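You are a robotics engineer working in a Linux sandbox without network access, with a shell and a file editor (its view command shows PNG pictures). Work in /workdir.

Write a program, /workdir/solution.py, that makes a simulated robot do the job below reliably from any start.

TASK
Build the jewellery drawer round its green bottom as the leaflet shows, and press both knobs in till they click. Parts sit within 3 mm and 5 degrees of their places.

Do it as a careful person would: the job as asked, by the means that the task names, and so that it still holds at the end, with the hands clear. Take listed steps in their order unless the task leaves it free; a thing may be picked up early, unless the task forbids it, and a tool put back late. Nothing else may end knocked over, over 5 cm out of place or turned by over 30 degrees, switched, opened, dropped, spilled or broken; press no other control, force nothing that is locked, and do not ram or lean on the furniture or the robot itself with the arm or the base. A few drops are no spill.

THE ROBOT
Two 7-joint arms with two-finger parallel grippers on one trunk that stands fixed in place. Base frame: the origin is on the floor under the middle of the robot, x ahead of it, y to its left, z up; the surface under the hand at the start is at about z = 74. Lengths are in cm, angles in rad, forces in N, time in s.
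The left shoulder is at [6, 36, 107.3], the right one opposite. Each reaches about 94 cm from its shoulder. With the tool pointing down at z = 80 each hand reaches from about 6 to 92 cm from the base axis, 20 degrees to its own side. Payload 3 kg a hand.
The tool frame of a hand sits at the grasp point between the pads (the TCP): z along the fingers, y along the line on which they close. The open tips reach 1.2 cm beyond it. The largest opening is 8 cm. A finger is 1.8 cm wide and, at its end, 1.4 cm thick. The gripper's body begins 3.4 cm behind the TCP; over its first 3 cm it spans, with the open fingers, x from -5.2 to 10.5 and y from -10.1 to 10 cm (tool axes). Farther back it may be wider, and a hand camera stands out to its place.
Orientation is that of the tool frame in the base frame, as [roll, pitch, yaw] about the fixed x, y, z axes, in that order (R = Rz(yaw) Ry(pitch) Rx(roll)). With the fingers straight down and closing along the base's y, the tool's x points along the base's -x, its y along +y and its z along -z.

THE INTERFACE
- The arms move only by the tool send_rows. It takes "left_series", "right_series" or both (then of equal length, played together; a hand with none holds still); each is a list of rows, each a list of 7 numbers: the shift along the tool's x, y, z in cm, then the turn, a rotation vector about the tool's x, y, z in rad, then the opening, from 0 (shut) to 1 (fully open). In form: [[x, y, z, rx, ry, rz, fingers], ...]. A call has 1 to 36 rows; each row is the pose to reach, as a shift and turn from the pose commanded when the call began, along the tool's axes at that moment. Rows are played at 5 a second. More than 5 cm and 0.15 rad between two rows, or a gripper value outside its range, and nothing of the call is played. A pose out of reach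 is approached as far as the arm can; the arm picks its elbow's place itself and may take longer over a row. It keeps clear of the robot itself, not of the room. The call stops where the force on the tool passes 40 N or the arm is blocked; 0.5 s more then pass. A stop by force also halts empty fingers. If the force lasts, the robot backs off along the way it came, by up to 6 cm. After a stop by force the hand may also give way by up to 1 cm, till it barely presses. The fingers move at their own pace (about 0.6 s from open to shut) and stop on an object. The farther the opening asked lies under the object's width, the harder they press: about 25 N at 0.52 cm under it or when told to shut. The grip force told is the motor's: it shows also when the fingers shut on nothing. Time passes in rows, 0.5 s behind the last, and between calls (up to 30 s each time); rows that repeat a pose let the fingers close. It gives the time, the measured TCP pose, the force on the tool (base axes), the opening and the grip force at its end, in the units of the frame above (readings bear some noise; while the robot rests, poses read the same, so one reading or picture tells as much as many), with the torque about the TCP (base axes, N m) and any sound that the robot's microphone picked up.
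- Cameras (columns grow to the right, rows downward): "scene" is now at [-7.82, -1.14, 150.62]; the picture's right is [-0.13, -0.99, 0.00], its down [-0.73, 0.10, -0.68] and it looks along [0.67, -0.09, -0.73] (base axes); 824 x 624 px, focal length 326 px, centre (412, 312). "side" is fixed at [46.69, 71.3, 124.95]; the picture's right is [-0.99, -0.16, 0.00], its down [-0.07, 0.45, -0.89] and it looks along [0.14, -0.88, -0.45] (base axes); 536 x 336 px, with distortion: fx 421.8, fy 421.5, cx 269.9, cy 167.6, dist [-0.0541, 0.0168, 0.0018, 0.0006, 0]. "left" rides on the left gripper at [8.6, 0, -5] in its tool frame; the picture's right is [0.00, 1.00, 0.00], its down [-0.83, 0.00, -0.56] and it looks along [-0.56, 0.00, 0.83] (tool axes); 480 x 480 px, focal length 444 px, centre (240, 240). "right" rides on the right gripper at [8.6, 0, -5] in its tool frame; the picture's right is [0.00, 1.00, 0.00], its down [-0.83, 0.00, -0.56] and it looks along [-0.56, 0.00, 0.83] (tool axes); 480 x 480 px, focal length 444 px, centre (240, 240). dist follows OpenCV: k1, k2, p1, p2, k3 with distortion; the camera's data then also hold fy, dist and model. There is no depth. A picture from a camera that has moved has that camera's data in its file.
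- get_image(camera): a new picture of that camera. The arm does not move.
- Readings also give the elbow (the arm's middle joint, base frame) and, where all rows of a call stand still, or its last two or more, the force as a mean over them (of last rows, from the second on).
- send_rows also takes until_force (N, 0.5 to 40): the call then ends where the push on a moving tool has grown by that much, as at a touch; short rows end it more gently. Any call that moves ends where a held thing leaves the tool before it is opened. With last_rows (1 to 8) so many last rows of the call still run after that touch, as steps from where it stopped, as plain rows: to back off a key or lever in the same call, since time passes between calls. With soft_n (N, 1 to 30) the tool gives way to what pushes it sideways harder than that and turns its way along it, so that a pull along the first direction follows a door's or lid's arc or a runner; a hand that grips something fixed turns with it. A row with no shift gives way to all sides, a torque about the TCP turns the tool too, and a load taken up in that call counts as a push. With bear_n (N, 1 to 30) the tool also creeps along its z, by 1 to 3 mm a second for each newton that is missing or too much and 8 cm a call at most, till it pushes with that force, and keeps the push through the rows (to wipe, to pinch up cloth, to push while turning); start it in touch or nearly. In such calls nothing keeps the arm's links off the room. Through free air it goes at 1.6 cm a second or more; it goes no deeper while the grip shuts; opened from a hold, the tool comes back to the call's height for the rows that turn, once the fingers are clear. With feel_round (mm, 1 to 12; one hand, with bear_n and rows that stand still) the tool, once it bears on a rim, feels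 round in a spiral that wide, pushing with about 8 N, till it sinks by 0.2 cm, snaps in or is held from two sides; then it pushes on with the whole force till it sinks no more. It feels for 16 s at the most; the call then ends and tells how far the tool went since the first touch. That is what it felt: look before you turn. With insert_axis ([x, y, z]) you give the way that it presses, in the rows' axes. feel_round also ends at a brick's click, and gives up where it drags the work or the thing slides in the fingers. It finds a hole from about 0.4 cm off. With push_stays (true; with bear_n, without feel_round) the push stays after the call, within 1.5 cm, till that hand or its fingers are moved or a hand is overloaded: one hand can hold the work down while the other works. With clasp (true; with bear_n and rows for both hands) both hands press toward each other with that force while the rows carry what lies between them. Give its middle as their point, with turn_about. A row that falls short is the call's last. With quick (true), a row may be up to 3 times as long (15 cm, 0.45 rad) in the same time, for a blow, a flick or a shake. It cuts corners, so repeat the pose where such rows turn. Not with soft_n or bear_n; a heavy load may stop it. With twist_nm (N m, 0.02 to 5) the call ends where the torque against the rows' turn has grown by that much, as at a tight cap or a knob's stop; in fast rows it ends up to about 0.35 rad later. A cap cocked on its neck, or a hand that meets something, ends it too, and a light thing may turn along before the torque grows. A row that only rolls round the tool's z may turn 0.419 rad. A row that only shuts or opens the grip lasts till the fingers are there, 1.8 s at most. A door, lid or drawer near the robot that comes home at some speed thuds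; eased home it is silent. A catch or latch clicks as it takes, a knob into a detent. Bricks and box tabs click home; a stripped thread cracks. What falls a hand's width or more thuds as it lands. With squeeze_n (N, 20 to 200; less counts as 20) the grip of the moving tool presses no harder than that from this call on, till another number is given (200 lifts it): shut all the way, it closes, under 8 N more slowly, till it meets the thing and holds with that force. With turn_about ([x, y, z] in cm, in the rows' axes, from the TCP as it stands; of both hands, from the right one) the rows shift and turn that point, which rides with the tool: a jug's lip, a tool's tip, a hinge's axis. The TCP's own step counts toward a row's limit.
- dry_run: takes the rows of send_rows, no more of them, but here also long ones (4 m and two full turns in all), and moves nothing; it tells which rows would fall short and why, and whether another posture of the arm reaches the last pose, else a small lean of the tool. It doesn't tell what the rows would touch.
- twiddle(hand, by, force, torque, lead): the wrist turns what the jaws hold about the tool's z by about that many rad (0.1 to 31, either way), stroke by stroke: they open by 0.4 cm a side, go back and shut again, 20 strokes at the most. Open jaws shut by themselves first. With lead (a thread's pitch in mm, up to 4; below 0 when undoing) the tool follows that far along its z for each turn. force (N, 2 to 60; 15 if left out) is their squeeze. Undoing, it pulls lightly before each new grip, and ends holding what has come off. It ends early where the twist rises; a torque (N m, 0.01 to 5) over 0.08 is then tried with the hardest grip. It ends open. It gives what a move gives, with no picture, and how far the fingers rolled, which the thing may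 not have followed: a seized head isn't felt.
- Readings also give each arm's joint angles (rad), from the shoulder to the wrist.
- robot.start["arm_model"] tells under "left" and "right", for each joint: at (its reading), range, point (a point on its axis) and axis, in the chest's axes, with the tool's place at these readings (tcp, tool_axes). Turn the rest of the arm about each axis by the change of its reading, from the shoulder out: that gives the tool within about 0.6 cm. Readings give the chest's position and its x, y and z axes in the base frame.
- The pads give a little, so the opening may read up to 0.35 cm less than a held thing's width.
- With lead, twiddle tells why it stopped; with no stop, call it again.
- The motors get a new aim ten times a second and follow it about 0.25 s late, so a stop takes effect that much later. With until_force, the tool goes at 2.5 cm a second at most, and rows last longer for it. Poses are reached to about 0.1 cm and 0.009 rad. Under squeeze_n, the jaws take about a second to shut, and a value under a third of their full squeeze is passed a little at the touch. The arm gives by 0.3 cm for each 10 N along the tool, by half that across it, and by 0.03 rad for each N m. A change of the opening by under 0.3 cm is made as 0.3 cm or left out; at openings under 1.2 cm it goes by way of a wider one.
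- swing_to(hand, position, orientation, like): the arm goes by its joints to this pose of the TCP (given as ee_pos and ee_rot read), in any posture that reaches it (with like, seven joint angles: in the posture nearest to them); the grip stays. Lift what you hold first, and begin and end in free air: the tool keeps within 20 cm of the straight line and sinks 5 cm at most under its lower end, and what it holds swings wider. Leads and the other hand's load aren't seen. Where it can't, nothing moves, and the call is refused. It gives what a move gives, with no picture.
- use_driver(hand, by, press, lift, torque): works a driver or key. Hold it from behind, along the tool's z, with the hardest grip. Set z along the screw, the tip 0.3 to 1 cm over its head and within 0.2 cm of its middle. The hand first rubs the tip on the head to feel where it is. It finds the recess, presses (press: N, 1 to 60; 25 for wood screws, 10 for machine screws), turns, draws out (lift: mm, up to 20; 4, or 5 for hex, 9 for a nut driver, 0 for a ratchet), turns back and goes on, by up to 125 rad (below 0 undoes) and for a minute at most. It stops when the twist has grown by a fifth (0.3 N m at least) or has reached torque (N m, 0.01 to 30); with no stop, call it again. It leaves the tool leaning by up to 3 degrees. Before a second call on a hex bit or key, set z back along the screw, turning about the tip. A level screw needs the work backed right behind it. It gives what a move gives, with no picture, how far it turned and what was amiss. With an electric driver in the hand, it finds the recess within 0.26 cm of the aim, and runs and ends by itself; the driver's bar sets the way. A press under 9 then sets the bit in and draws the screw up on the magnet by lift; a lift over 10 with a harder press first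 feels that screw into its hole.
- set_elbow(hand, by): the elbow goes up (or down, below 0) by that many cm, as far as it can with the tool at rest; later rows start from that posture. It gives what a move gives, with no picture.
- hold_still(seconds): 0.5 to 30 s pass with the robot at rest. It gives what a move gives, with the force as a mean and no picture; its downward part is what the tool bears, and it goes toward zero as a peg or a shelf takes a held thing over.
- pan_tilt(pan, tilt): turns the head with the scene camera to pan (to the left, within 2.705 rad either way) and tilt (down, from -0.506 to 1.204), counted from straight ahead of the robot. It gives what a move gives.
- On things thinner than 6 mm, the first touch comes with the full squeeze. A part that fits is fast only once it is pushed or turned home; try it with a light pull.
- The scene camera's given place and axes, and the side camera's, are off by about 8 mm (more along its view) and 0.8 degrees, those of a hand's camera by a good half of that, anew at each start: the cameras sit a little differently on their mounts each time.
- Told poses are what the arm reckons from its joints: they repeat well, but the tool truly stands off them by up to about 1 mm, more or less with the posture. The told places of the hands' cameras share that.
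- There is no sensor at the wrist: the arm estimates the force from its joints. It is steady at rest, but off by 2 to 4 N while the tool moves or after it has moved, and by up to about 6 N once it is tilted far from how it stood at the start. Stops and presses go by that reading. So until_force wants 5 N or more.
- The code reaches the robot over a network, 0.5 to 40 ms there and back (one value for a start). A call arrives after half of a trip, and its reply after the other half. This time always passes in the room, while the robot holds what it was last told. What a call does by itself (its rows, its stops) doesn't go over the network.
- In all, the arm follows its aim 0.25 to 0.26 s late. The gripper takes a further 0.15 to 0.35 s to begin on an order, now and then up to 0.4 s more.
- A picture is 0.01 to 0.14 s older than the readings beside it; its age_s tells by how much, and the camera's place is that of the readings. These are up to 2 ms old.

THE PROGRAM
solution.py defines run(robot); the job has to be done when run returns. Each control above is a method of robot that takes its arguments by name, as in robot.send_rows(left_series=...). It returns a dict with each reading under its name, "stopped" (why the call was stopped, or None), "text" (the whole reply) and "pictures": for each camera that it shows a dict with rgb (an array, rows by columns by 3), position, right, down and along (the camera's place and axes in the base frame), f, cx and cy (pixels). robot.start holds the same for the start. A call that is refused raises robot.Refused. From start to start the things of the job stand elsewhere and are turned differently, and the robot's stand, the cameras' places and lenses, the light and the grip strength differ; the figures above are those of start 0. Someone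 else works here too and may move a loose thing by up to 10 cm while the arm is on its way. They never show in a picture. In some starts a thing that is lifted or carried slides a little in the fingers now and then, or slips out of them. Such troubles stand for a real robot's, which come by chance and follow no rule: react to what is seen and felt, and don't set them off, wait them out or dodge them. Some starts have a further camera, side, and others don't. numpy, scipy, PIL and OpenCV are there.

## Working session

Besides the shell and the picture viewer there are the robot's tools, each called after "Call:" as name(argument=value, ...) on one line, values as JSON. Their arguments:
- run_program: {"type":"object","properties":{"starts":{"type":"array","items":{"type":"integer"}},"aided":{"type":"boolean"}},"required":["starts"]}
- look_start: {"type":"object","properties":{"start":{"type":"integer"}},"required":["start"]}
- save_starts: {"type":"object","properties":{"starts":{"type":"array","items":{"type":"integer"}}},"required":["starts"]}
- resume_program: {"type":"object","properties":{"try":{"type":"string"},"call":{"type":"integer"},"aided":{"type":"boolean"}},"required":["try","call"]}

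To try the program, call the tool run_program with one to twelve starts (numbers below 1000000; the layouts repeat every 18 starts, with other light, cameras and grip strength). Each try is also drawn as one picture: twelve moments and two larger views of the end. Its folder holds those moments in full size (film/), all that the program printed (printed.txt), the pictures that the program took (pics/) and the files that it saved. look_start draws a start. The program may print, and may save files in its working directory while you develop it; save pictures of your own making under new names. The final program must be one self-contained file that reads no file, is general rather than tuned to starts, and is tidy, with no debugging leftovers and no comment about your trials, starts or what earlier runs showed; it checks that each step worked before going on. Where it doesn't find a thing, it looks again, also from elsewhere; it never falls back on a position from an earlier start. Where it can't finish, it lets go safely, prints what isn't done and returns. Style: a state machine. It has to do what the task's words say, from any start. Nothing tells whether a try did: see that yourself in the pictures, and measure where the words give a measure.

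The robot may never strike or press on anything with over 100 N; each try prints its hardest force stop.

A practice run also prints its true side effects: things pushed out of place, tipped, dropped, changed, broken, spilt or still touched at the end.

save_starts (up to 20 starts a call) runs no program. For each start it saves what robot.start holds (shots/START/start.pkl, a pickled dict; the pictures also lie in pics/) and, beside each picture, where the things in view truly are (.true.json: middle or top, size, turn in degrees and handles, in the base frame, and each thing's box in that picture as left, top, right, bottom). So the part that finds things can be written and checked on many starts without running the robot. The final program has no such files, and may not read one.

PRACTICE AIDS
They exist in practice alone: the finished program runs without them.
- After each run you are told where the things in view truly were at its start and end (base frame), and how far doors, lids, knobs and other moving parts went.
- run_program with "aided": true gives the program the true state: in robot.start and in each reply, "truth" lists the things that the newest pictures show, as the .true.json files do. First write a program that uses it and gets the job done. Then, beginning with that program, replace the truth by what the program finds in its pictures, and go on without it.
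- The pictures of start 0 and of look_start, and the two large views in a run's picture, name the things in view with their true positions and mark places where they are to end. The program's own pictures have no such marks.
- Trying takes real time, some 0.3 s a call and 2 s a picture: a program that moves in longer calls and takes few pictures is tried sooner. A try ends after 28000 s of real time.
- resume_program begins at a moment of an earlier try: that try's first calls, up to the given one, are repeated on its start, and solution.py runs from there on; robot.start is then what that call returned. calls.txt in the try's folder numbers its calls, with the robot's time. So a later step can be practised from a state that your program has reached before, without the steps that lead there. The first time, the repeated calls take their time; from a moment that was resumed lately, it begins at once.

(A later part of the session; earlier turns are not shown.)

```bash
cd /workdir && ls -la . dev tmp | head -100 && wc -l dev/p*.py && cat dev/build.py && cat dev/hook.py
```

```text
.:
total 84
drwxr-xr-x  8 agent agent  4096 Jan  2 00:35 .
drwxr-xr-x 22 root  root   4096 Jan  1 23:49 ..
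drwxr-xr-x  2 agent agent  4096 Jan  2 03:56 dev
drwxr-xr-x  2 agent agent  4096 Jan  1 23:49 pics
drwxr-xr-x 30 agent agent  4096 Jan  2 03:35 runs
drwxr-xr-x 20 agent agent  4096 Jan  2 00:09 shots
-rw-r--r--  1 agent agent 43864 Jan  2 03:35 solution.py
drwxr-xr-x  3 agent agent  4096 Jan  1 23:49 start0
drwxr-xr-x  3 agent agent  4096 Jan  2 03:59 tmp

dev:
total 204
drwxr-xr-x 2 agent agent  4096 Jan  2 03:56 .
drwxr-xr-x 8 agent agent  4096 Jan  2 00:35 ..
-rw-r--r-- 1 agent agent  3017 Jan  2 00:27 ba.py
-rw-r--r-- 1 agent agent  2739 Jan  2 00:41 base0.py
-rwxr-xr-x 1 agent agent   872 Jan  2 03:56 build.py
-rw-r--r-- 1 agent agent   341 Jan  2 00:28 cal3.pkl
-rw-r--r-- 1 agent agent  1517 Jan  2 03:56 dbg.py
-rw-r--r-- 1 agent agent   596 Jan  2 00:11 ex1.py
-rw-r--r-- 1 agent agent  2752 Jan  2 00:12 ex2.py
-rw-r--r-- 1 agent agent  2531 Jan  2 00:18 ex3.py
-rw-r--r-- 1 agent agent  1519 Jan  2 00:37 ex4.py
-rw-r--r-- 1 agent agent  2217 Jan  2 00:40 ex5.py
-rw-r--r-- 1 agent agent  1905 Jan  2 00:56 ex6.py
-rw-r--r-- 1 agent agent  5828 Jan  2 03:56 hook.py
-rw-r--r-- 1 agent agent  1044 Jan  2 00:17 layouts.py
-rw-r--r-- 1 agent agent  1629 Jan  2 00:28 meas.py
-rw-r--r-- 1 agent agent   830 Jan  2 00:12 mont.py
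-rw-r--r-- 1 agent agent  3323 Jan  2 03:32 off.py
-rw-r--r-- 1 agent agent  2653 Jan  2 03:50 p0_math.py
-rw-r--r-- 1 agent agent 17521 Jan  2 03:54 p1_shapes.py
-rw-r--r-- 1 agent agent 22127 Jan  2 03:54 p2_vision.py
-rw-r--r-- 1 agent agent  9680 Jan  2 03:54 p3_arm.py
-rw-r--r-- 1 agent agent 22410 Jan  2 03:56 p4_plan.py
-rw-r--r-- 1 agent agent 33626 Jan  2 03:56 p5_job.py
-rw-r--r-- 1 agent agent  1938 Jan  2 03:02 score.py
-rw-r--r-- 1 agent agent   306 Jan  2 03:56 sub.py

tmp:
total 11764
drwxr-xr-x 3 agent agent    4096 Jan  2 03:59 .
drwxr-xr-x 8 agent agent    4096 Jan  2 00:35 ..
-rw-r--r-- 1 agent agent 1552877 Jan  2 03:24 a.png
-rw-r--r-- 1 agent agent     718 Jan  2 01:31 a.txt
-rw-r--r-- 1 agent agent  108017 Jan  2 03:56 all.py
-rw-r--r-- 1 agent agent 1727918 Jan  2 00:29 b.png
-rw-r--r-- 1 agent agent     538 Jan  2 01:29 b.txt
-rw-r--r-- 1 agent agent     457 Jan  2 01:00 cal0.pkl
-rw-r--r-- 1 agent agent     457 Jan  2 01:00 cal19.pkl
-rw-r--r-- 1 agent agent     457 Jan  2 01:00 cal20.pkl
-rw-r--r-- 1 agent agent     457 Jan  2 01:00 cal22.pkl
-rw-r--r-- 1 agent agent     457 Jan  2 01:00 cal24.pkl
-rw-r--r-- 1 agent agent     457 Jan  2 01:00 cal25.pkl
-rw-r--r-- 1 agent agent     457 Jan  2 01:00 cal28.pkl
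-rw-r--r-- 1 agent agent     457 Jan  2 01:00 cal29.pkl
-rw-r--r-- 1 agent agent     457 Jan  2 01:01 cal31.pkl
-rw-r--r-- 1 agent agent     457 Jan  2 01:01 cal33.pkl
-rw-r--r-- 1 agent agent     338 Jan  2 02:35 fixsnap.py
-rw-r--r-- 1 agent agent 2215500 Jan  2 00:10 lay0.png
-rw-r--r-- 1 agent agent 2353895 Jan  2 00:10 lay1.png
-rw-r--r-- 1 agent agent 2427857 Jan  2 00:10 lay2.png
-rw-r--r-- 1 agent agent 1385016 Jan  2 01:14 m.png
-rw-r--r-- 1 agent agent     907 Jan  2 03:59 o1
-rw-r--r-- 1 agent agent     908 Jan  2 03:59 o2
drwxr-xr-x 2 agent agent    4096 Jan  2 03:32 old015
-rw-r--r-- 1 agent agent   23860 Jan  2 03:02 p5_prev.py
-rw-r--r-- 1 agent agent    1347 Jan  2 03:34 q.py
-rw-r--r-- 1 agent agent    3508 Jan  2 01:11 scene0.pkl
-rw-r--r-- 1 agent agent    3508 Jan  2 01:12 scene19.pkl
-rw-r--r-- 1 agent agent    3508 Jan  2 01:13 scene20.pkl
-rw-r--r-- 1 agent agent    3508 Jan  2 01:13 scene22.pkl
-rw-r--r-- 1 agent agent    3508 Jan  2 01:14 scene24.pkl
-rw-r--r-- 1 agent agent    3508 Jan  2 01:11 scene25.pkl
-rw-r--r-- 1 agent agent    3508 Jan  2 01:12 scene28.pkl
-rw-r--r-- 1 agent agent    3508 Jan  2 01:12 scene29.pkl
-rw-r--r-- 1 agent agent    3508 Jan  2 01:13 scene31.pkl
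-rw-r--r-- 1 agent agent    3508 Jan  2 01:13 scene33.pkl
-rw-r--r-- 1 agent agent    4934 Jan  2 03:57 stock0.pkl
-rw-r--r-- 1 agent agent    4934 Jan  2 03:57 stock19.pkl
-rw-r--r-- 1 agent agent    4934 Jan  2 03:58 stock20.pkl
-rw-r--r-- 1 agent agent    4934 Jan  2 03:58 stock22.pkl
-rw-r--r-- 1 agent agent    4934 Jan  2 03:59 stock24.pkl
-rw-r--r-- 1 agent agent    4934 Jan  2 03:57 stock25.pkl
-rw-r--r-- 1 agent agent    4934 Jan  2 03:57 stock28.pkl
-rw-r--r-- 1 agent agent    4934 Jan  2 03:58 stock29.pkl
-rw-r--r-- 1 agent agent    4934 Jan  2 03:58 stock31.pkl
-rw-r--r-- 1 agent agent    4934 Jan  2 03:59 stock33.pkl
-rw-r--r-- 1 agent agent     744 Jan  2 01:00 t1.py
-rw-r--r-- 1 agent agent    1023 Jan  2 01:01 t2.py
-rw-r--r-- 1 agent agent    1675 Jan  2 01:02 t3.py
-rw-r--r-- 1 agent agent    1396 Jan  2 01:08 t4.py
-rw-r--r-- 1 agent agent     284 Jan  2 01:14 t5.py
-rw-r--r-- 1 agent agent    2606 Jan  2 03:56 t6.py
-rw-r--r-- 1 agent agent     825 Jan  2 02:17 t7.py
-rw-r--r-- 1 agent agent     354 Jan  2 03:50 t8.py
-rw-r--r-- 1 agent agent     249 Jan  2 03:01 v.py
   106 dev/p0_math.py
   396 dev/p1_shapes.py
   398 dev/p2_vision.py
   190 dev/p3_arm.py
   438 dev/p4_plan.py
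   675 dev/p5_job.py
  2203 total
#!/usr/bin/env python3
# build.py [final] [stop=NAME] [resume=RUNDIR:CALL]
import sys,glob,pickle,base64
src=''.join(open(f).read() for f in sorted(glob.glob('/workdir/dev/p[0-9]_*.py')))
a=dict(x.split('=') if '=' in x else (x,1) for x in sys.argv[1:])
if 'final' in a: src=''.join(l for l in src.splitlines(True) if not l.rstrip().endswith('# DEV'))
else:
    r='None'
    if 'resume' in a:
        d,n=a['resume'].split(':');S=pickle.load(open(glob.glob(f'/workdir/runs/{d}*/debug.pkl')[0],'rb'))['snaps'];r=S[int(n)]
        r="__import__('pickle').loads(__import__('base64').b64decode(%r))"%base64.b64encode(pickle.dumps(r))
    src+='\nRESUME=%s\nSTOP=%r\n'%(r,a.get('stop'))+open('/workdir/dev/hook.py').read()
    if 'extra' in a: src+=open(a['extra']).read()
compile(src,'s','exec');open('/workdir/solution.py','w').write(src);print(len(src.split('\n')),'lines')

# ---- dev hook
import pickle, base64, time as _time, re as _re, traceback, builtins
np.set_printoptions(precision=3, suppress=True, linewidth=170)
class Logged:
    def __init__(s, r): s.r = r; s.start = r.start; s.Refused = r.Refused; s.n = RESUME['n'] if RESUME else 0; s.truth = {}; s.clock = 0
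    def __getattr__(s, name):
        f = getattr(s.r, name)
        def call(**k):
            try: out = f(**k)
            except s.Refused as e: LOG.write('  REFUSED %s %s\n' % (name, e)); raise
            s.n += 1; s.clock = out.get('clock', s.clock)
            if name == 'get_image': s.truth = out.get('truth') or []
            elif name == 'dry_run':
                if 'short' in out['text']: LOG.write('  #%d dry %s\n' % (s.n, out['text'][:200].replace('\n', ' ')))
            else:
                h = 'left' if 'left_series' in k or k.get('hand') == 'left' else 'right'
                rows = k.get(h + '_series', []); q = out.get(h + '_joint angles', [0] * 7)
                snd = ' '.join(l[:90] for l in out['text'].split('\n') if _re.search('heard|out of reach', l))
                LOG.write('  #%d t%.0f %s n%d %s p%s F%s gap%.2f %s %s%s\n' % (s.n, s.clock, h[0], len(rows), ' '.join('%s=%s' % (a[:5], b) for a, b in k.items() if 'series' not in a),
                    np.round(out.get(h + '_ee_pos', 0), 2), np.round(out.get(h + '_ft_force', 0), 0), out.get(h + '_finger_gap', 0), _re.sub(r' \(\w+ hand\)', '', (out['stopped'] or '').replace('the force on the tool changed by as much as was asked', 'TOUCH').split('; the commanded')[0]), snd, ' FLIP %s' % q if abs(q[2]) > 1.1 else '')); LOG.flush()
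            return out
        return call
LOG = open('log.txt', 'w'); ROB = [None]
def print(*a):
    t = '[%d t%.0f] ' % (ROB[0].n, ROB[0].clock) + ' '.join(map(str, a)); LOG.write(t + '\n')
    if _re.search('Not done|is built', t): builtins.print(t)
_fit = Fit.__init__; FITS = []; STATE = ['']
def _dump_things(ts): return [(t.kind, t.pose, [h.corners for h in t.shape.solids] if t.kind in ('rack', 'hand') else None, t.steady) for t in ts]
def _load_things(ds): return [Thing(k, p, None if c is None else Shape([Hull(h) for h in c]), st) for k, p, c, st in ds]
_view = View.__init__
def _v(s, picture, arm):
    _view(s, picture, arm); s.n = ROB[0].n
    VIEWS[s.n] = dict(tool=s.tool, told=s.told, gap=arm.gap, hand=arm.name, f=s.focal, cx=picture['cx'], cy=picture['cy'], truth=ROB[0].truth, correction=arm.correction, mat=arm.mat, state=STATE[0])
    cv2.imwrite('v%04d.jpg' % s.n, s.rgb[..., ::-1], [cv2.IMWRITE_JPEG_QUALITY, 98, cv2.IMWRITE_JPEG_SAMPLING_FACTOR, cv2.IMWRITE_JPEG_SAMPLING_FACTOR_444])
View.__init__ = _v; VIEWS = {}
def _f(s, things, views, spread, scene=()):
    _fit(s, things, views, spread, scene)
    if STATE[0] in ('survey', 'search'): return
    d = s.step
    LOG.write('  fit%d %s %s sup %.2f/%.2f n %d %s %s\n' % (len(FITS), things[0].kind if len(things) < 2 else len(things), [v.n for v in views][:3], s.support, s.weakest, s.count, d[:3].round(2), d[3:].round(3)))
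    FITS.append(dict(things=_dump_things(things), start=s.start, views=[v.n for v in views], spread=spread, loads=[_dump_things([v.load]) if v.load is not v.fingers else None for v in views],
                     scene=_dump_things([t for t in scene if t not in things]), state=STATE[0]))
Fit.__init__ = _f
def snapshot(J, state):
    return pickle.loads(pickle.dumps(dict(n=ROB[0].n, state=state, fixed=_dump_things(J.fixed), loose=_dump_things(J.loose), built=dict(zip(J.built, _dump_things(J.built.values()))), mat=J.mat.corners,
                missing=[J.loose.index(t) if t in J.loose else -1 for t in J.missing], pending=[p.value for p in J.pending],
                plain={k: v for k, v in vars(J).items() if k in ('site', 'clicked', 'approved', 'proud', 'overviews')},
                arms=[{k: v for k, v in vars(a).items() if k not in ('robot', 'load')} for a in J.arms])))
def restore(robot, d):
    J = Job.__new__(Job); A = Arm.__init__
    Arm.__init__ = lambda s, r, n: None
    J.__init__(robot); Arm.__init__ = A
    for a, v in zip(J.arms, d['arms']): vars(a).update(v); a.robot = robot; a.load = None
    J.fixed, J.loose = _load_things(d['fixed']), _load_things(d['loose']); J.built = dict(zip(d['built'], _load_things(d['built'].values())))
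    J.mat = Hull(d['mat']); vars(J).update(d['plain']); J.missing = [J.loose[i] if i >= 0 else J.bottom for i in d['missing']]; J.pending = [State(p) for p in d['pending']]
    return J
HOOKS = []
def run(robot):
    robot = ROB[0] = Logged(robot); SN = {}
    J = restore(robot, RESUME) if RESUME else Job(robot)
    def wrap_state(name):
        f = getattr(Job, name)
        def g(s):
            STATE[0] = name; m = J.move
            LOG.write('== %s #%d %s\n' % (name, robot.n, (m.thing.kind, m.arm.name, m.seat.step and m.seat.step.name, 'lean %.2f' % np.arccos(-m.grip.on(m.thing)[2, 2].clip(-1, 1)), 'width %.1f open %.1f' % (m.grip.width, m.grip.opening), '' if m.grip.square else 'skew') if name == 'pick' else ''))
            if name in ('plan', 'search', 'check') and not J.holder:
                SN[robot.n] = snapshot(J, name)
                if STOP and name == 'plan' and J.step and J.step.name == STOP: return State.DONE
            try:
                for h in HOOKS:
                    r = h(J, name)
                    if r: return r
                return f(s)
            except Trouble: raise
            except Exception: print(traceback.format_exc()); raise
        setattr(Job, name, g)
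    for st in State:
        if st is not State.DONE: wrap_state(st.value)
    try: J.run(State(RESUME['state']) if RESUME else State.SURVEY)
    finally:
        pickle.dump(dict(views=VIEWS, fits=FITS, snaps=SN), open('debug.pkl', 'wb')); print('calls', robot.n, 'cpu %.0f' % _time.process_time()); LOG.close()
```

```bash
cd /workdir && cat dev/p0*.py dev/p1*.py
```

```text
"""Builds the jewellery drawer round its green bottom, in the order of the leaflet.

Every part has a solid model. The hand cameras are calibrated on a first survey, the models are
found in the survey by colour and then fitted to the edges in close pictures: on the table, in
the fingers and in the drawer. A state machine fetches, fits and checks one part after another.

Lengths are in cm, angles in rad, forces in N; poses are 4 x 4 matrices.
"""
import collections
import enum
import functools
import itertools
import re
from dataclasses import dataclass, field, replace

import cv2
import numpy as np
from scipy import ndimage
from scipy.linalg import eigvalsh
from scipy.optimize import least_squares, linprog
from scipy.spatial import ConvexHull, cKDTree
from scipy.spatial.transform import Rotation

TABLE = 74.0
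X, Y, Z = np.eye(3)


class Trouble(Exception):
    """A step did not work out; the text says what was seen or felt."""


class Lost(Trouble):
    """A thing is no longer where it is taken to be."""

    def __init__(self, thing, what):
        super().__init__(f"the {thing.kind} {what}")
        self.thing = thing


# ------------------------------------------------------------------------------------------ poses

def pose_of(position=(0, 0, 0), turn=(0, 0, 0)):
    pose = np.eye(4)
    pose[:3, :3] = Rotation.from_rotvec(turn).as_matrix()
    pose[:3, 3] = position
    return pose


def shift(x=0.0, y=0.0, z=0.0):
    return pose_of((x, y, z))


def spin(axis, angle):
    return pose_of(turn=np.multiply(axis, angle))


def inverse(pose):
    return np.linalg.inv(pose)


def carry(pose, points):
    return np.asarray(points) @ pose[:3, :3].T + pose[:3, 3]


def turn_of(pose):
    return Rotation.from_matrix(pose[:3, :3]).as_rotvec()


def yaw_of(pose):
    return np.arctan2(pose[1, 0], pose[0, 0])


def wrap(angle):
    return (angle + np.pi) % (2 * np.pi) - np.pi


def norm(vectors):
    return np.linalg.norm(vectors, axis=-1)


def unit(vectors):
    return vectors / np.maximum(norm(vectors), 1e-9)[..., None]


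def apart(first, second):
    """Distance and angle between two poses."""
    step = inverse(first) @ second
    return norm(step[:3, 3]), norm(turn_of(step))


def nudged(pose, step, centre):
    """The pose after a shift (step[:3]) and a turn (step[3:]) about a centre."""
    return pose_of(centre + step[:3], step[3:]) @ pose_of(-centre) @ pose


def level(pose):
    return pose_of(pose[:3, 3], yaw_of(pose) * Z)


def mean_pose(poses):
    poses = np.array(poses)
    return pose_of(poses[:, :3, 3].mean(0), Rotation.from_matrix(poses[:, :3, :3]).mean().as_rotvec())


DOWN = spin(Y, np.pi)

# ----------------------------------------------------------------------------------------- shapes

COLOURS = {  # ranges of redness, blueness and brightness, of surfaces that face upward
    "mat": ((-0.06, 0.06), (-0.03, 0.04), (-0.8, 0.5)),
    "green": ((-0.2, 0.05), (-0.22, -0.11), (-0.8, 0.05)),
    "wood": ((0.2, 0.43), (-0.27, -0.08), (0.54, 1.2)),
    "tan": ((0.35, 0.44), (-0.3, -0.23), (0.25, 0.55)),
    "brown": ((0.48, 0.62), (-0.25, -0.12), (-0.35, 0.2)),
    "orange": ((0.56, 0.71), (-0.44, -0.3), (-0.05, 0.42)),
    "red": ((0.6, 1.3), (0.0, 0.18), (-0.7, 0.35)),
    "white": ((0.18, 0.36), (-0.1, 0.04), (0.0, 1.1)),
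    "black": ((0.1, 0.5), (-0.18, 0.15), (-3.0, -0.75)),
}
TINTS = {  # the same, of surfaces in any light
    "green": ((-0.2, 0.1), (-0.25, -0.05), (-4, 2)),
    "wood": ((0.15, 0.52), (-0.33, -0.07), (-4, 2)),
    "tan": ((0.3, 0.52), (-0.36, -0.12), (-4, 2)),
    "brown": ((0.45, 0.7), (-0.34, -0.07), (-4, 0.6)),
    "orange": ((0.57, 0.8), (-0.52, -0.18), (-4, 2)),
    "red": ((0.4, 1.3), (-0.02, 0.2), (-4, 2)),
    "white": ((-1, 1), (-1, 1), (-4, 2)),
    "black": ((0.05, 0.5), (-0.25, 0.1), (-4, -0.4)),
}


class Hull:
    """A convex solid."""

    def __init__(self, corners):
        self.corners = np.array(corners, float)
        planes = ConvexHull(self.corners).equations
        planes = planes[np.unique(planes.round(4) + 0.0, axis=0, return_index=True)[1]]
        self.normals, self.limits = planes[:, :3], -planes[:, 3]

    def distance(self, points):
        """How far points lie outside (roughly so off the edges); below zero they are inside."""
        return (points @ self.normals.T - self.limits).max(-1)

    def span(self, points, ways, grow=0.0):
        """Where the lines points + t * ways enter and leave the solid."""
        rate = ways @ self.normals.T
        rate = np.where(np.abs(rate) < 1e-9, 1e-9, rate)
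        meet = (self.limits + grow - points @ self.normals.T) / rate
        return np.where(rate < 0, meet, -np.inf).max(-1), np.where(rate > 0, meet, np.inf).min(-1)

    def moved(self, pose):
        return Hull(carry(pose, self.corners))


def box(x, y, z):
    """A block; each extent is a (low, high) pair or a half width."""
    return Hull(list(itertools.product(*[e if np.ndim(e) else (-e, e) for e in (x, y, z)])))


def loft(*sections):
    """The solid through level outlines, each given as (points, height)."""
    return Hull([(x, y, height) for outline, height in sections for x, y in outline])


def ring(radius, half_x=0.0, half_y=0.0):
    """A circle, or a rectangle with round corners."""
    angles = (np.arange(16) + 0.5) * np.pi / 8
    return [(radius * np.cos(a) + half_x * np.sign(np.cos(a)),
             radius * np.sin(a) + half_y * np.sign(np.sin(a))) for a in angles]


def turned(*profile):
    """A round solid through (diameter, height) pairs."""
    return loft(*[(ring(0.505 * diameter), height) for diameter, height in profile])


def dovetail(neck, wide, depth, low=0.8, high=5.0):
    """A tapered dovetail with its neck at y = 0, widening toward +y."""
    def outline(less):
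        return [(s * (w - less) / 2, y) for s in (-1, 1)
                for w, y in ((neck - (wide - neck) * 0.04 / depth, -0.04), (wide, depth))]
    return loft((outline(0.22), low), (outline(0.0), high))


def facing(hull, x, y, angle):
    return hull.moved(shift(x, y) @ spin(Z, angle))


class Shape:
    """Convex solids less convex cuts; painted names the solids that have the colour, if not all."""

    def __init__(self, solids, cuts=(), colour="wood", bevel=0.0, painted=None):
        self.solids, self.cuts, self.colour, self.bevel = list(solids), list(cuts), colour, bevel
        self.painted = painted or self.solids
        self.corners = np.vstack([solid.corners for solid in self.solids])
        self.low, self.high = self.corners.min(0), self.corners.max(0)
        self.middle, self.size = (self.low + self.high) / 2, self.high - self.low
        self.bounds = box(*zip(self.low, self.high))

    def distance(self, points):
        return np.min([solid.distance(points) for solid in self.solids], axis=0)

    def contains(self, points):
        inside = self.distance(points) < 0
        for cut in self.cuts:
            inside &= cut.distance(points) > 0
        return inside

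    def hides(self, points, eye):
        """Which of the points cannot be seen from the eye through this shape."""
        ways = unit(eye - points)
        enter, leave = self.bounds.span(points, ways)
        near = np.flatnonzero((leave > enter) & (leave > 0) & (enter < norm(eye - points)))
        hidden = np.zeros(len(points), bool)
        if len(near):
            hollows = [cut.span(points[near], ways[near], 0.01) for cut in self.cuts]
            for solid in self.solids:
                enter, leave = solid.span(points[near], ways[near], -0.005)
                enter = np.maximum(enter, 0.0)
                struck = leave - enter > 0.03
                for start, end in hollows:
                    struck &= (start > enter) | (end < leave)
                hidden[near] |= struck
        return hidden

    def skin(self):
        """Points spread over the bounding block."""
        return wire([self.bounds], 0.7)

    def filling(self):
        """Points spread through the inside."""
        points = np.random.default_rng(0).uniform(self.low, self.high, (400, 3))
        return points[self.contains(points)]

    def centroid(self):
        points = np.random.default_rng(0).uniform(self.low, self.high, (20000, 3))
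        return points[self.contains(points)].mean(0)

    def edges(self):
        """Rows of [point, tangent, normals of its two faces, their widths lost to a bevel]."""
        faces = [(normal, limit, hull) for hull in self.solids + self.cuts
                 for normal, limit in zip(hull.normals, hull.limits)]
        quarters = np.array([(-1, -1), (-1, 1), (1, -1), (1, 1)])
        spacing = np.clip(self.size.max() / 30, 0.12, 0.35)
        rows = []
        for (first, limit1, hull1), (second, limit2, hull2) in itertools.combinations(faces, 2):
            if abs(first @ second) > 0.998:
                continue
            tangent = unit(np.cross(first, second))
            dual = np.linalg.inv([first, second, tangent])
            origin = dual @ [limit1, limit2, 0]
            starts, ends = zip(*[hull.span(origin, tangent, 1e-4) for hull in (hull1, hull2)])
            length = min(ends) - max(starts)
            if length < 0.1:
                continue
            count = int(max(np.ceil(length / spacing), min(4, length / 0.09)))
            points = origin + np.outer(max(starts) + length * (np.arange(count) + 0.5) / count, tangent)
            filled = self.contains(points[:, None] + 0.008 * unit(quarters @ dual.T[:2]))
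            for point, fill in zip(points, filled):
                if fill.sum() in (1, 3):
                    ridge = fill.sum() == 1
                    signs = -quarters[fill.argmax()] if ridge else quarters[fill.argmin()]
                    normals = [signs[0] * first, signs[1] * second]
                    bevel = self.bevel * (hull1 is hull2 is self.solids[0])
                    rows.append([point, tangent, *normals, *np.multiply(normals, bevel)])
        return np.array(rows)

    def tints(self):
        """For each edge, the lowest and highest hues that the surface beside it may have."""
        painted = np.min([solid.distance(self.edges[:, 0]) for solid in self.painted], axis=0) < 0.01
        return np.where(painted[:, None], np.ravel(TINTS[self.colour], "F"), np.ravel(TINTS["wood"], "F"))


def make_face():
    cuts = [box(9.7, (0.4, 1), (-1, 0.55))]
    for side in (-1, 1):
        cuts += [facing(dovetail(0.66, 0.98, 0.72, high=5.02), 9.8 * side, 0.8, np.pi),
                 facing(dovetail(0.64, 0.88, 0.52, high=5.02), 5.8 * side, -0.8, 0)]
        cuts += [facing(cut, 3.2 * side, 0.8, np.pi) for cut in GROOVE]
    return Shape([box(11.3, 0.8, (0, 5))], cuts, "brown", 0.08)


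def make_side(inward):
    turn = inward * np.pi / 2
    cuts = [box((0.1 * inward, inward), (-7.0, 5.62), (-1, 0.55)),
            facing(dovetail(0.64, 0.88, 0.52, high=5.02), 0.5 * inward, 5.7, turn)]
    cuts += [facing(cut, 0.5 * inward, -0.7, turn) for cut in GROOVE]
    tail = facing(dovetail(0.6, 0.96, 0.75), 0, -6.55, np.pi)
    return Shape([box(0.5, (-6.55, 7.3), (0, 5)), tail], cuts, "wood", 0.06)


def make_end():
    cuts = [box(9.3, (-1, -0.1), (-1, 0.55))]
    cuts += [facing(cut, u, -0.5, 0) for u in (-3.2, 3.2) for cut in GROOVE]
    tails = [facing(dovetail(0.6, 0.86, 0.55), 9.25 * side, 0, -side * np.pi / 2) for side in (-1, 1)]
    return Shape([box(9.25, 0.5, (0, 5))] + tails, cuts, "wood", 0.06)


def make_roll():
    arch = [(0.9 * np.cos(a), 1.8 + 0.9 * np.sin(a)) for a in np.linspace(0, np.pi, 9)]
    section = arch + [(-0.9, 0), (0.9, 0)]
    return Shape([Hull([(x, y, z) for x in (-2.85, 2.85) for y, z in section])], colour="red")


def make_pillow():
    rounded = [(ring(0.7 * np.cos(a), 0.6, 1.75), 2.95 + 0.7 * np.sin(a)) for a in (0, 0.45, 0.9, 1.35)]
    cushion = loft((ring(0.7, 0.6, 1.75), 0.3), *rounded)
    return Shape([cushion, box(2.85, 2.75, (0, 0.4))], colour="red", painted=[cushion])


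def make_bottom():
    felt = box(9.25, 5.85, (0.4, 0.52))
    return Shape([felt, box(9.65, 6.25, (0, 0.5))], colour="green", painted=[felt])


def make_leaflet():
    def prism(*section):
        return Hull([(x, y, z) for x in (-21.2, 21.2) for y, z in section])
    return Shape([prism((0, 0), (15.2, 26.4), (26, 0))], colour="white",
                 painted=[prism((0, 0), (4, 7), (4, 0))])


def make_pull():
    outline = [(side * x, y) for side in (-1, 1) for x, y in ((0.6, -1), (0.8, -0.6), (0.3, 0.5))]
    tail = facing(dovetail(0.6, 0.84, 0.5, low=0, high=4.2), 0, 0.5, 0)
    return Shape([loft((outline, 0), (outline, 4.2)), tail])


def make_fingers(gap):
    """The fingers in the tool frame, two solids each."""
    def section(side, half, thick, depth):
        return [(x, side * (gap / 2 + y)) for x in (-half, half) for y in (0, thick)], depth
    return [loft(*[section(side, *size) for size in sizes]) for side in (-1, 1)
            for sizes in ([(0.65, 1.4, 1.15), (0.9, 1.4, 0.85), (0.9, 1.4, -0.6)],
                          [(0.9, 1.4, -0.55), (1.05, 2.5, -2.2), (1.05, 2.6, -3.4)])]


def wire(solids, spacing):
    """Points along all lines between the corners of each solid."""
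    lines = [np.linspace(a, b, 2 + int(norm(b - a) / spacing))
             for solid in solids for a, b in itertools.combinations(solid.corners, 2)]
    points = np.vstack(lines)
    return points[np.unique(np.rint(points * 2 / spacing), axis=0, return_index=True)[1]]


PALM = [Hull([(s * x, y, -h) for s in (-1, 1) for x, h in ((1.85, 3.4), (2.3, 4.5), (2.3, 10.5))
              for y in (-10.2, 10.2)]),
        Hull([(x, y, -h) for x, h in ((9.4, 4.9), (10.6, 6.5), (7, 4.9), (2, 6), (2, 9), (9, 8.5))
              for y in (-1.4, 1.4)]),
        box((-5.2, -2), 1.6, (-8, -4.5))]
WRIST = [box(4.5, 4.5, (-14, -10)), box(6, 6, (-28, -14))]


@functools.lru_cache(maxsize=None)
def hand_points(gap):
    """Points all over the hand in the tool frame, and the room that each of them needs."""
    groups = [wire(make_fingers(gap), 0.35), wire(PALM, 0.9), wire(WRIST, 2.5)]
    return np.vstack(groups), np.repeat([0.08, 0.35, 1.0], [len(group) for group in groups])


GROOVE = [box(0.34, (-0.1, 0.33), (0.3, 5.1))]
SHAPES = {
    "bottom": make_bottom(),
    "face": make_face(),
    "left side": make_side(1),
    "right side": make_side(-1),
    "end": make_end(),
    "long divider": Shape([box(9.6, 0.3, (0, 2.5))],
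                          [box((u - 0.34, u + 0.34), 1, (1.25, 3)) for u in (-3.2, 3.2)], "orange", 0.05),
    "short divider": Shape([box(0.3, 6.2, (0, 2.5))], [box(1, 0.34, (-1, 1.25))], "orange", 0.05),
    "roll": make_roll(),
    "pillow": make_pillow(),
    "cover": Shape([box(3.3, 2.75, (0.6, 1.0)), box(2.825, 2.725, (0, 0.7))], [turned((0.65, -1), (0.65, 2))]),
    "knob": Shape([turned((1.05, 0.76), (1.3, 0.98), (1.3, 1.87)), turned((1.05, 0.6), (1.05, 0.78)),
                   turned((0.35, 0), (0.55, 0.1), (0.55, 0.62))], colour="black"),
    "pull": make_pull(),
    "stand": Shape([box(4, 1.5, (0, 1.15))],
                   [box((x - 0.37, x + 0.37), 0.37, (0.3, 2)) for x in (-2.5, 2.5)], "tan"),
    "leaflet": make_leaflet(),
}
LIKE_TURNED = {"bottom": 2, "long divider": 2, "short divider": 2, "roll": 2, "pillow": 2, "cover": 2, "knob": 8}
GYRATION = 6.2  # the mean radius at which the bottom rubs on the mat
STANDING, RACKED = shift(z=TABLE), shift(z=TABLE + 0.3)
LYING = shift(z=TABLE + 0.65) @ spin(Y, np.pi / 2 + 0.025) @ shift(z=-1.425)


@dataclass(eq=False)
class Thing:
    """A steady thing rests flat at a known height; failures are the (arm, grip) pairs that did not work."""
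    kind: str
    pose: np.ndarray
    shape: Shape = None
    steady: bool = True
    failures: list = field(default_factory=list)

    def __post_init__(self):
        self.shape = self.shape or SHAPES[self.kind]

    @property
    def middle(self):
        return carry(self.pose, self.shape.middle)

    @property
    def upright(self):
        return self.pose[2, 2] > 0.95

    @property
    def skin(self):
        return carry(self.pose, self.shape.skin)

    @property
    def corners(self):
        return carry(self.pose, self.shape.corners)

    def distance(self, points):
        return self.shape.distance(carry(inverse(self.pose), points))

    def overlap(self, other):
        """The share of this thing that lies inside another."""
        return np.mean(other.distance(carry(self.pose, self.shape.filling)) < 0)


def room(points, scene, margins=0.0):
    """The least distance from points to the things of a scene, less each point's margin."""
    least = 4.0
    margins = np.broadcast_to(margins, len(points))
    for thing in scene:
        local = carry(inverse(thing.pose), points)
        near = (abs(local - thing.shape.middle) - thing.shape.size / 2).max(1) - margins < least
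        if near.any():
            least = min(least, (thing.shape.distance(local[near]) - margins[near]).min())
    return least


def surface(points, scene):
    """The height of the table or of what stands on it, under each of the points."""
    heights = np.full(len(points), TABLE)
    for thing in scene:
        local = carry(inverse(thing.pose), points * [1, 1, 0])
        for solid in thing.shape.solids:
            enter, leave = solid.span(local, thing.pose[2, :3])
            heights = np.where(leave > enter, np.maximum(heights, leave), heights)
    return heights


def hand_room(tool, gap, scene):
    """How much room the hand has to spare at a pose; below zero it would touch something."""
    points, margins = hand_points(round(min(gap, 8), 1))
    points = carry(tool, points)
    return min(room(points, scene, margins), (points[:, 2] - margins).min() + 0.1 - TABLE)



def on_table(shape, pose):
    """The pose lowered till the shape meets the table, with its centroid over the origin."""
    x, y, _ = carry(pose, shape.centroid)
    return shift(-x, -y, TABLE - carry(pose, shape.corners)[:, 2].min()) @ pose


def tipping(shape, stance, way=None):
    """How far a shape on the table can be tilted, toward one side or toward any, and still fall back."""
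    corners = carry(stance, shape.corners) - carry(stance, shape.centroid)
    rim = ConvexHull(corners[corners[:, 2] < corners[:, 2].min() + 0.04, :2], qhull_options="QJ").equations
    share = 1 if way is None else np.maximum(rim[:, :2] @ way[:2], 1e-6)
    return np.arctan2((-rim[:, 2] / share).min(), -corners[:, 2].min())


@functools.lru_cache(maxsize=None)
def stances(kind):
    """The ways in which a kind of thing can come to rest on the table, the most upright first."""
    shape = SHAPES[kind]
    if kind in ("knob", "bottom"):
        return [LYING, on_table(shape, DOWN)] if kind == "knob" else [STANDING]
    found = [on_table(shape, STANDING)]
    for normal in sorted(Hull(shape.corners).normals, key=lambda normal: normal[2]):
        axis = np.cross(normal, -Z)
        stance = on_table(shape, spin(unit(axis) if norm(axis) > 1e-3 else X, np.arccos(np.clip(-normal[2], -1, 1))))
        alike = [stance[2, :3] * [sign, sign, 1] for sign in (1, -1)[:LIKE_TURNED.get(kind, 1)]]
        top_heavy = normal[2] > 0.9 and shape.size[2] > shape.size.min()
        if (tipping(shape, stance) > 0.11 and not top_heavy
                and max(up @ other[2, :3] for up in alike for other in found) < 0.99):
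            found.append(stance)
    return found


def settled(shape, pose, scene):
    """The pose that a shape takes when it is let down on the table and on what stands there."""
    points = wire(shape.solids, 0.6)
    for _ in range(2):
        centre = carry(pose, shape.centroid)
        levers = carry(pose, points) - centre
        above = centre[2] + levers[:, 2] - surface(centre + levers - 0.3 * unit(levers), scene)
        rise, slope_x, slope_y = linprog([1, 0, 0], -np.c_[np.ones(len(levers)), levers[:, :2]], above,
                                         bounds=[(None, None), (-0.5, 0.5), (-0.5, 0.5)]).x
        pose = nudged(pose, np.r_[0, 0, rise, np.arctan([slope_y, -slope_x]), 0], centre)
    return pose
```

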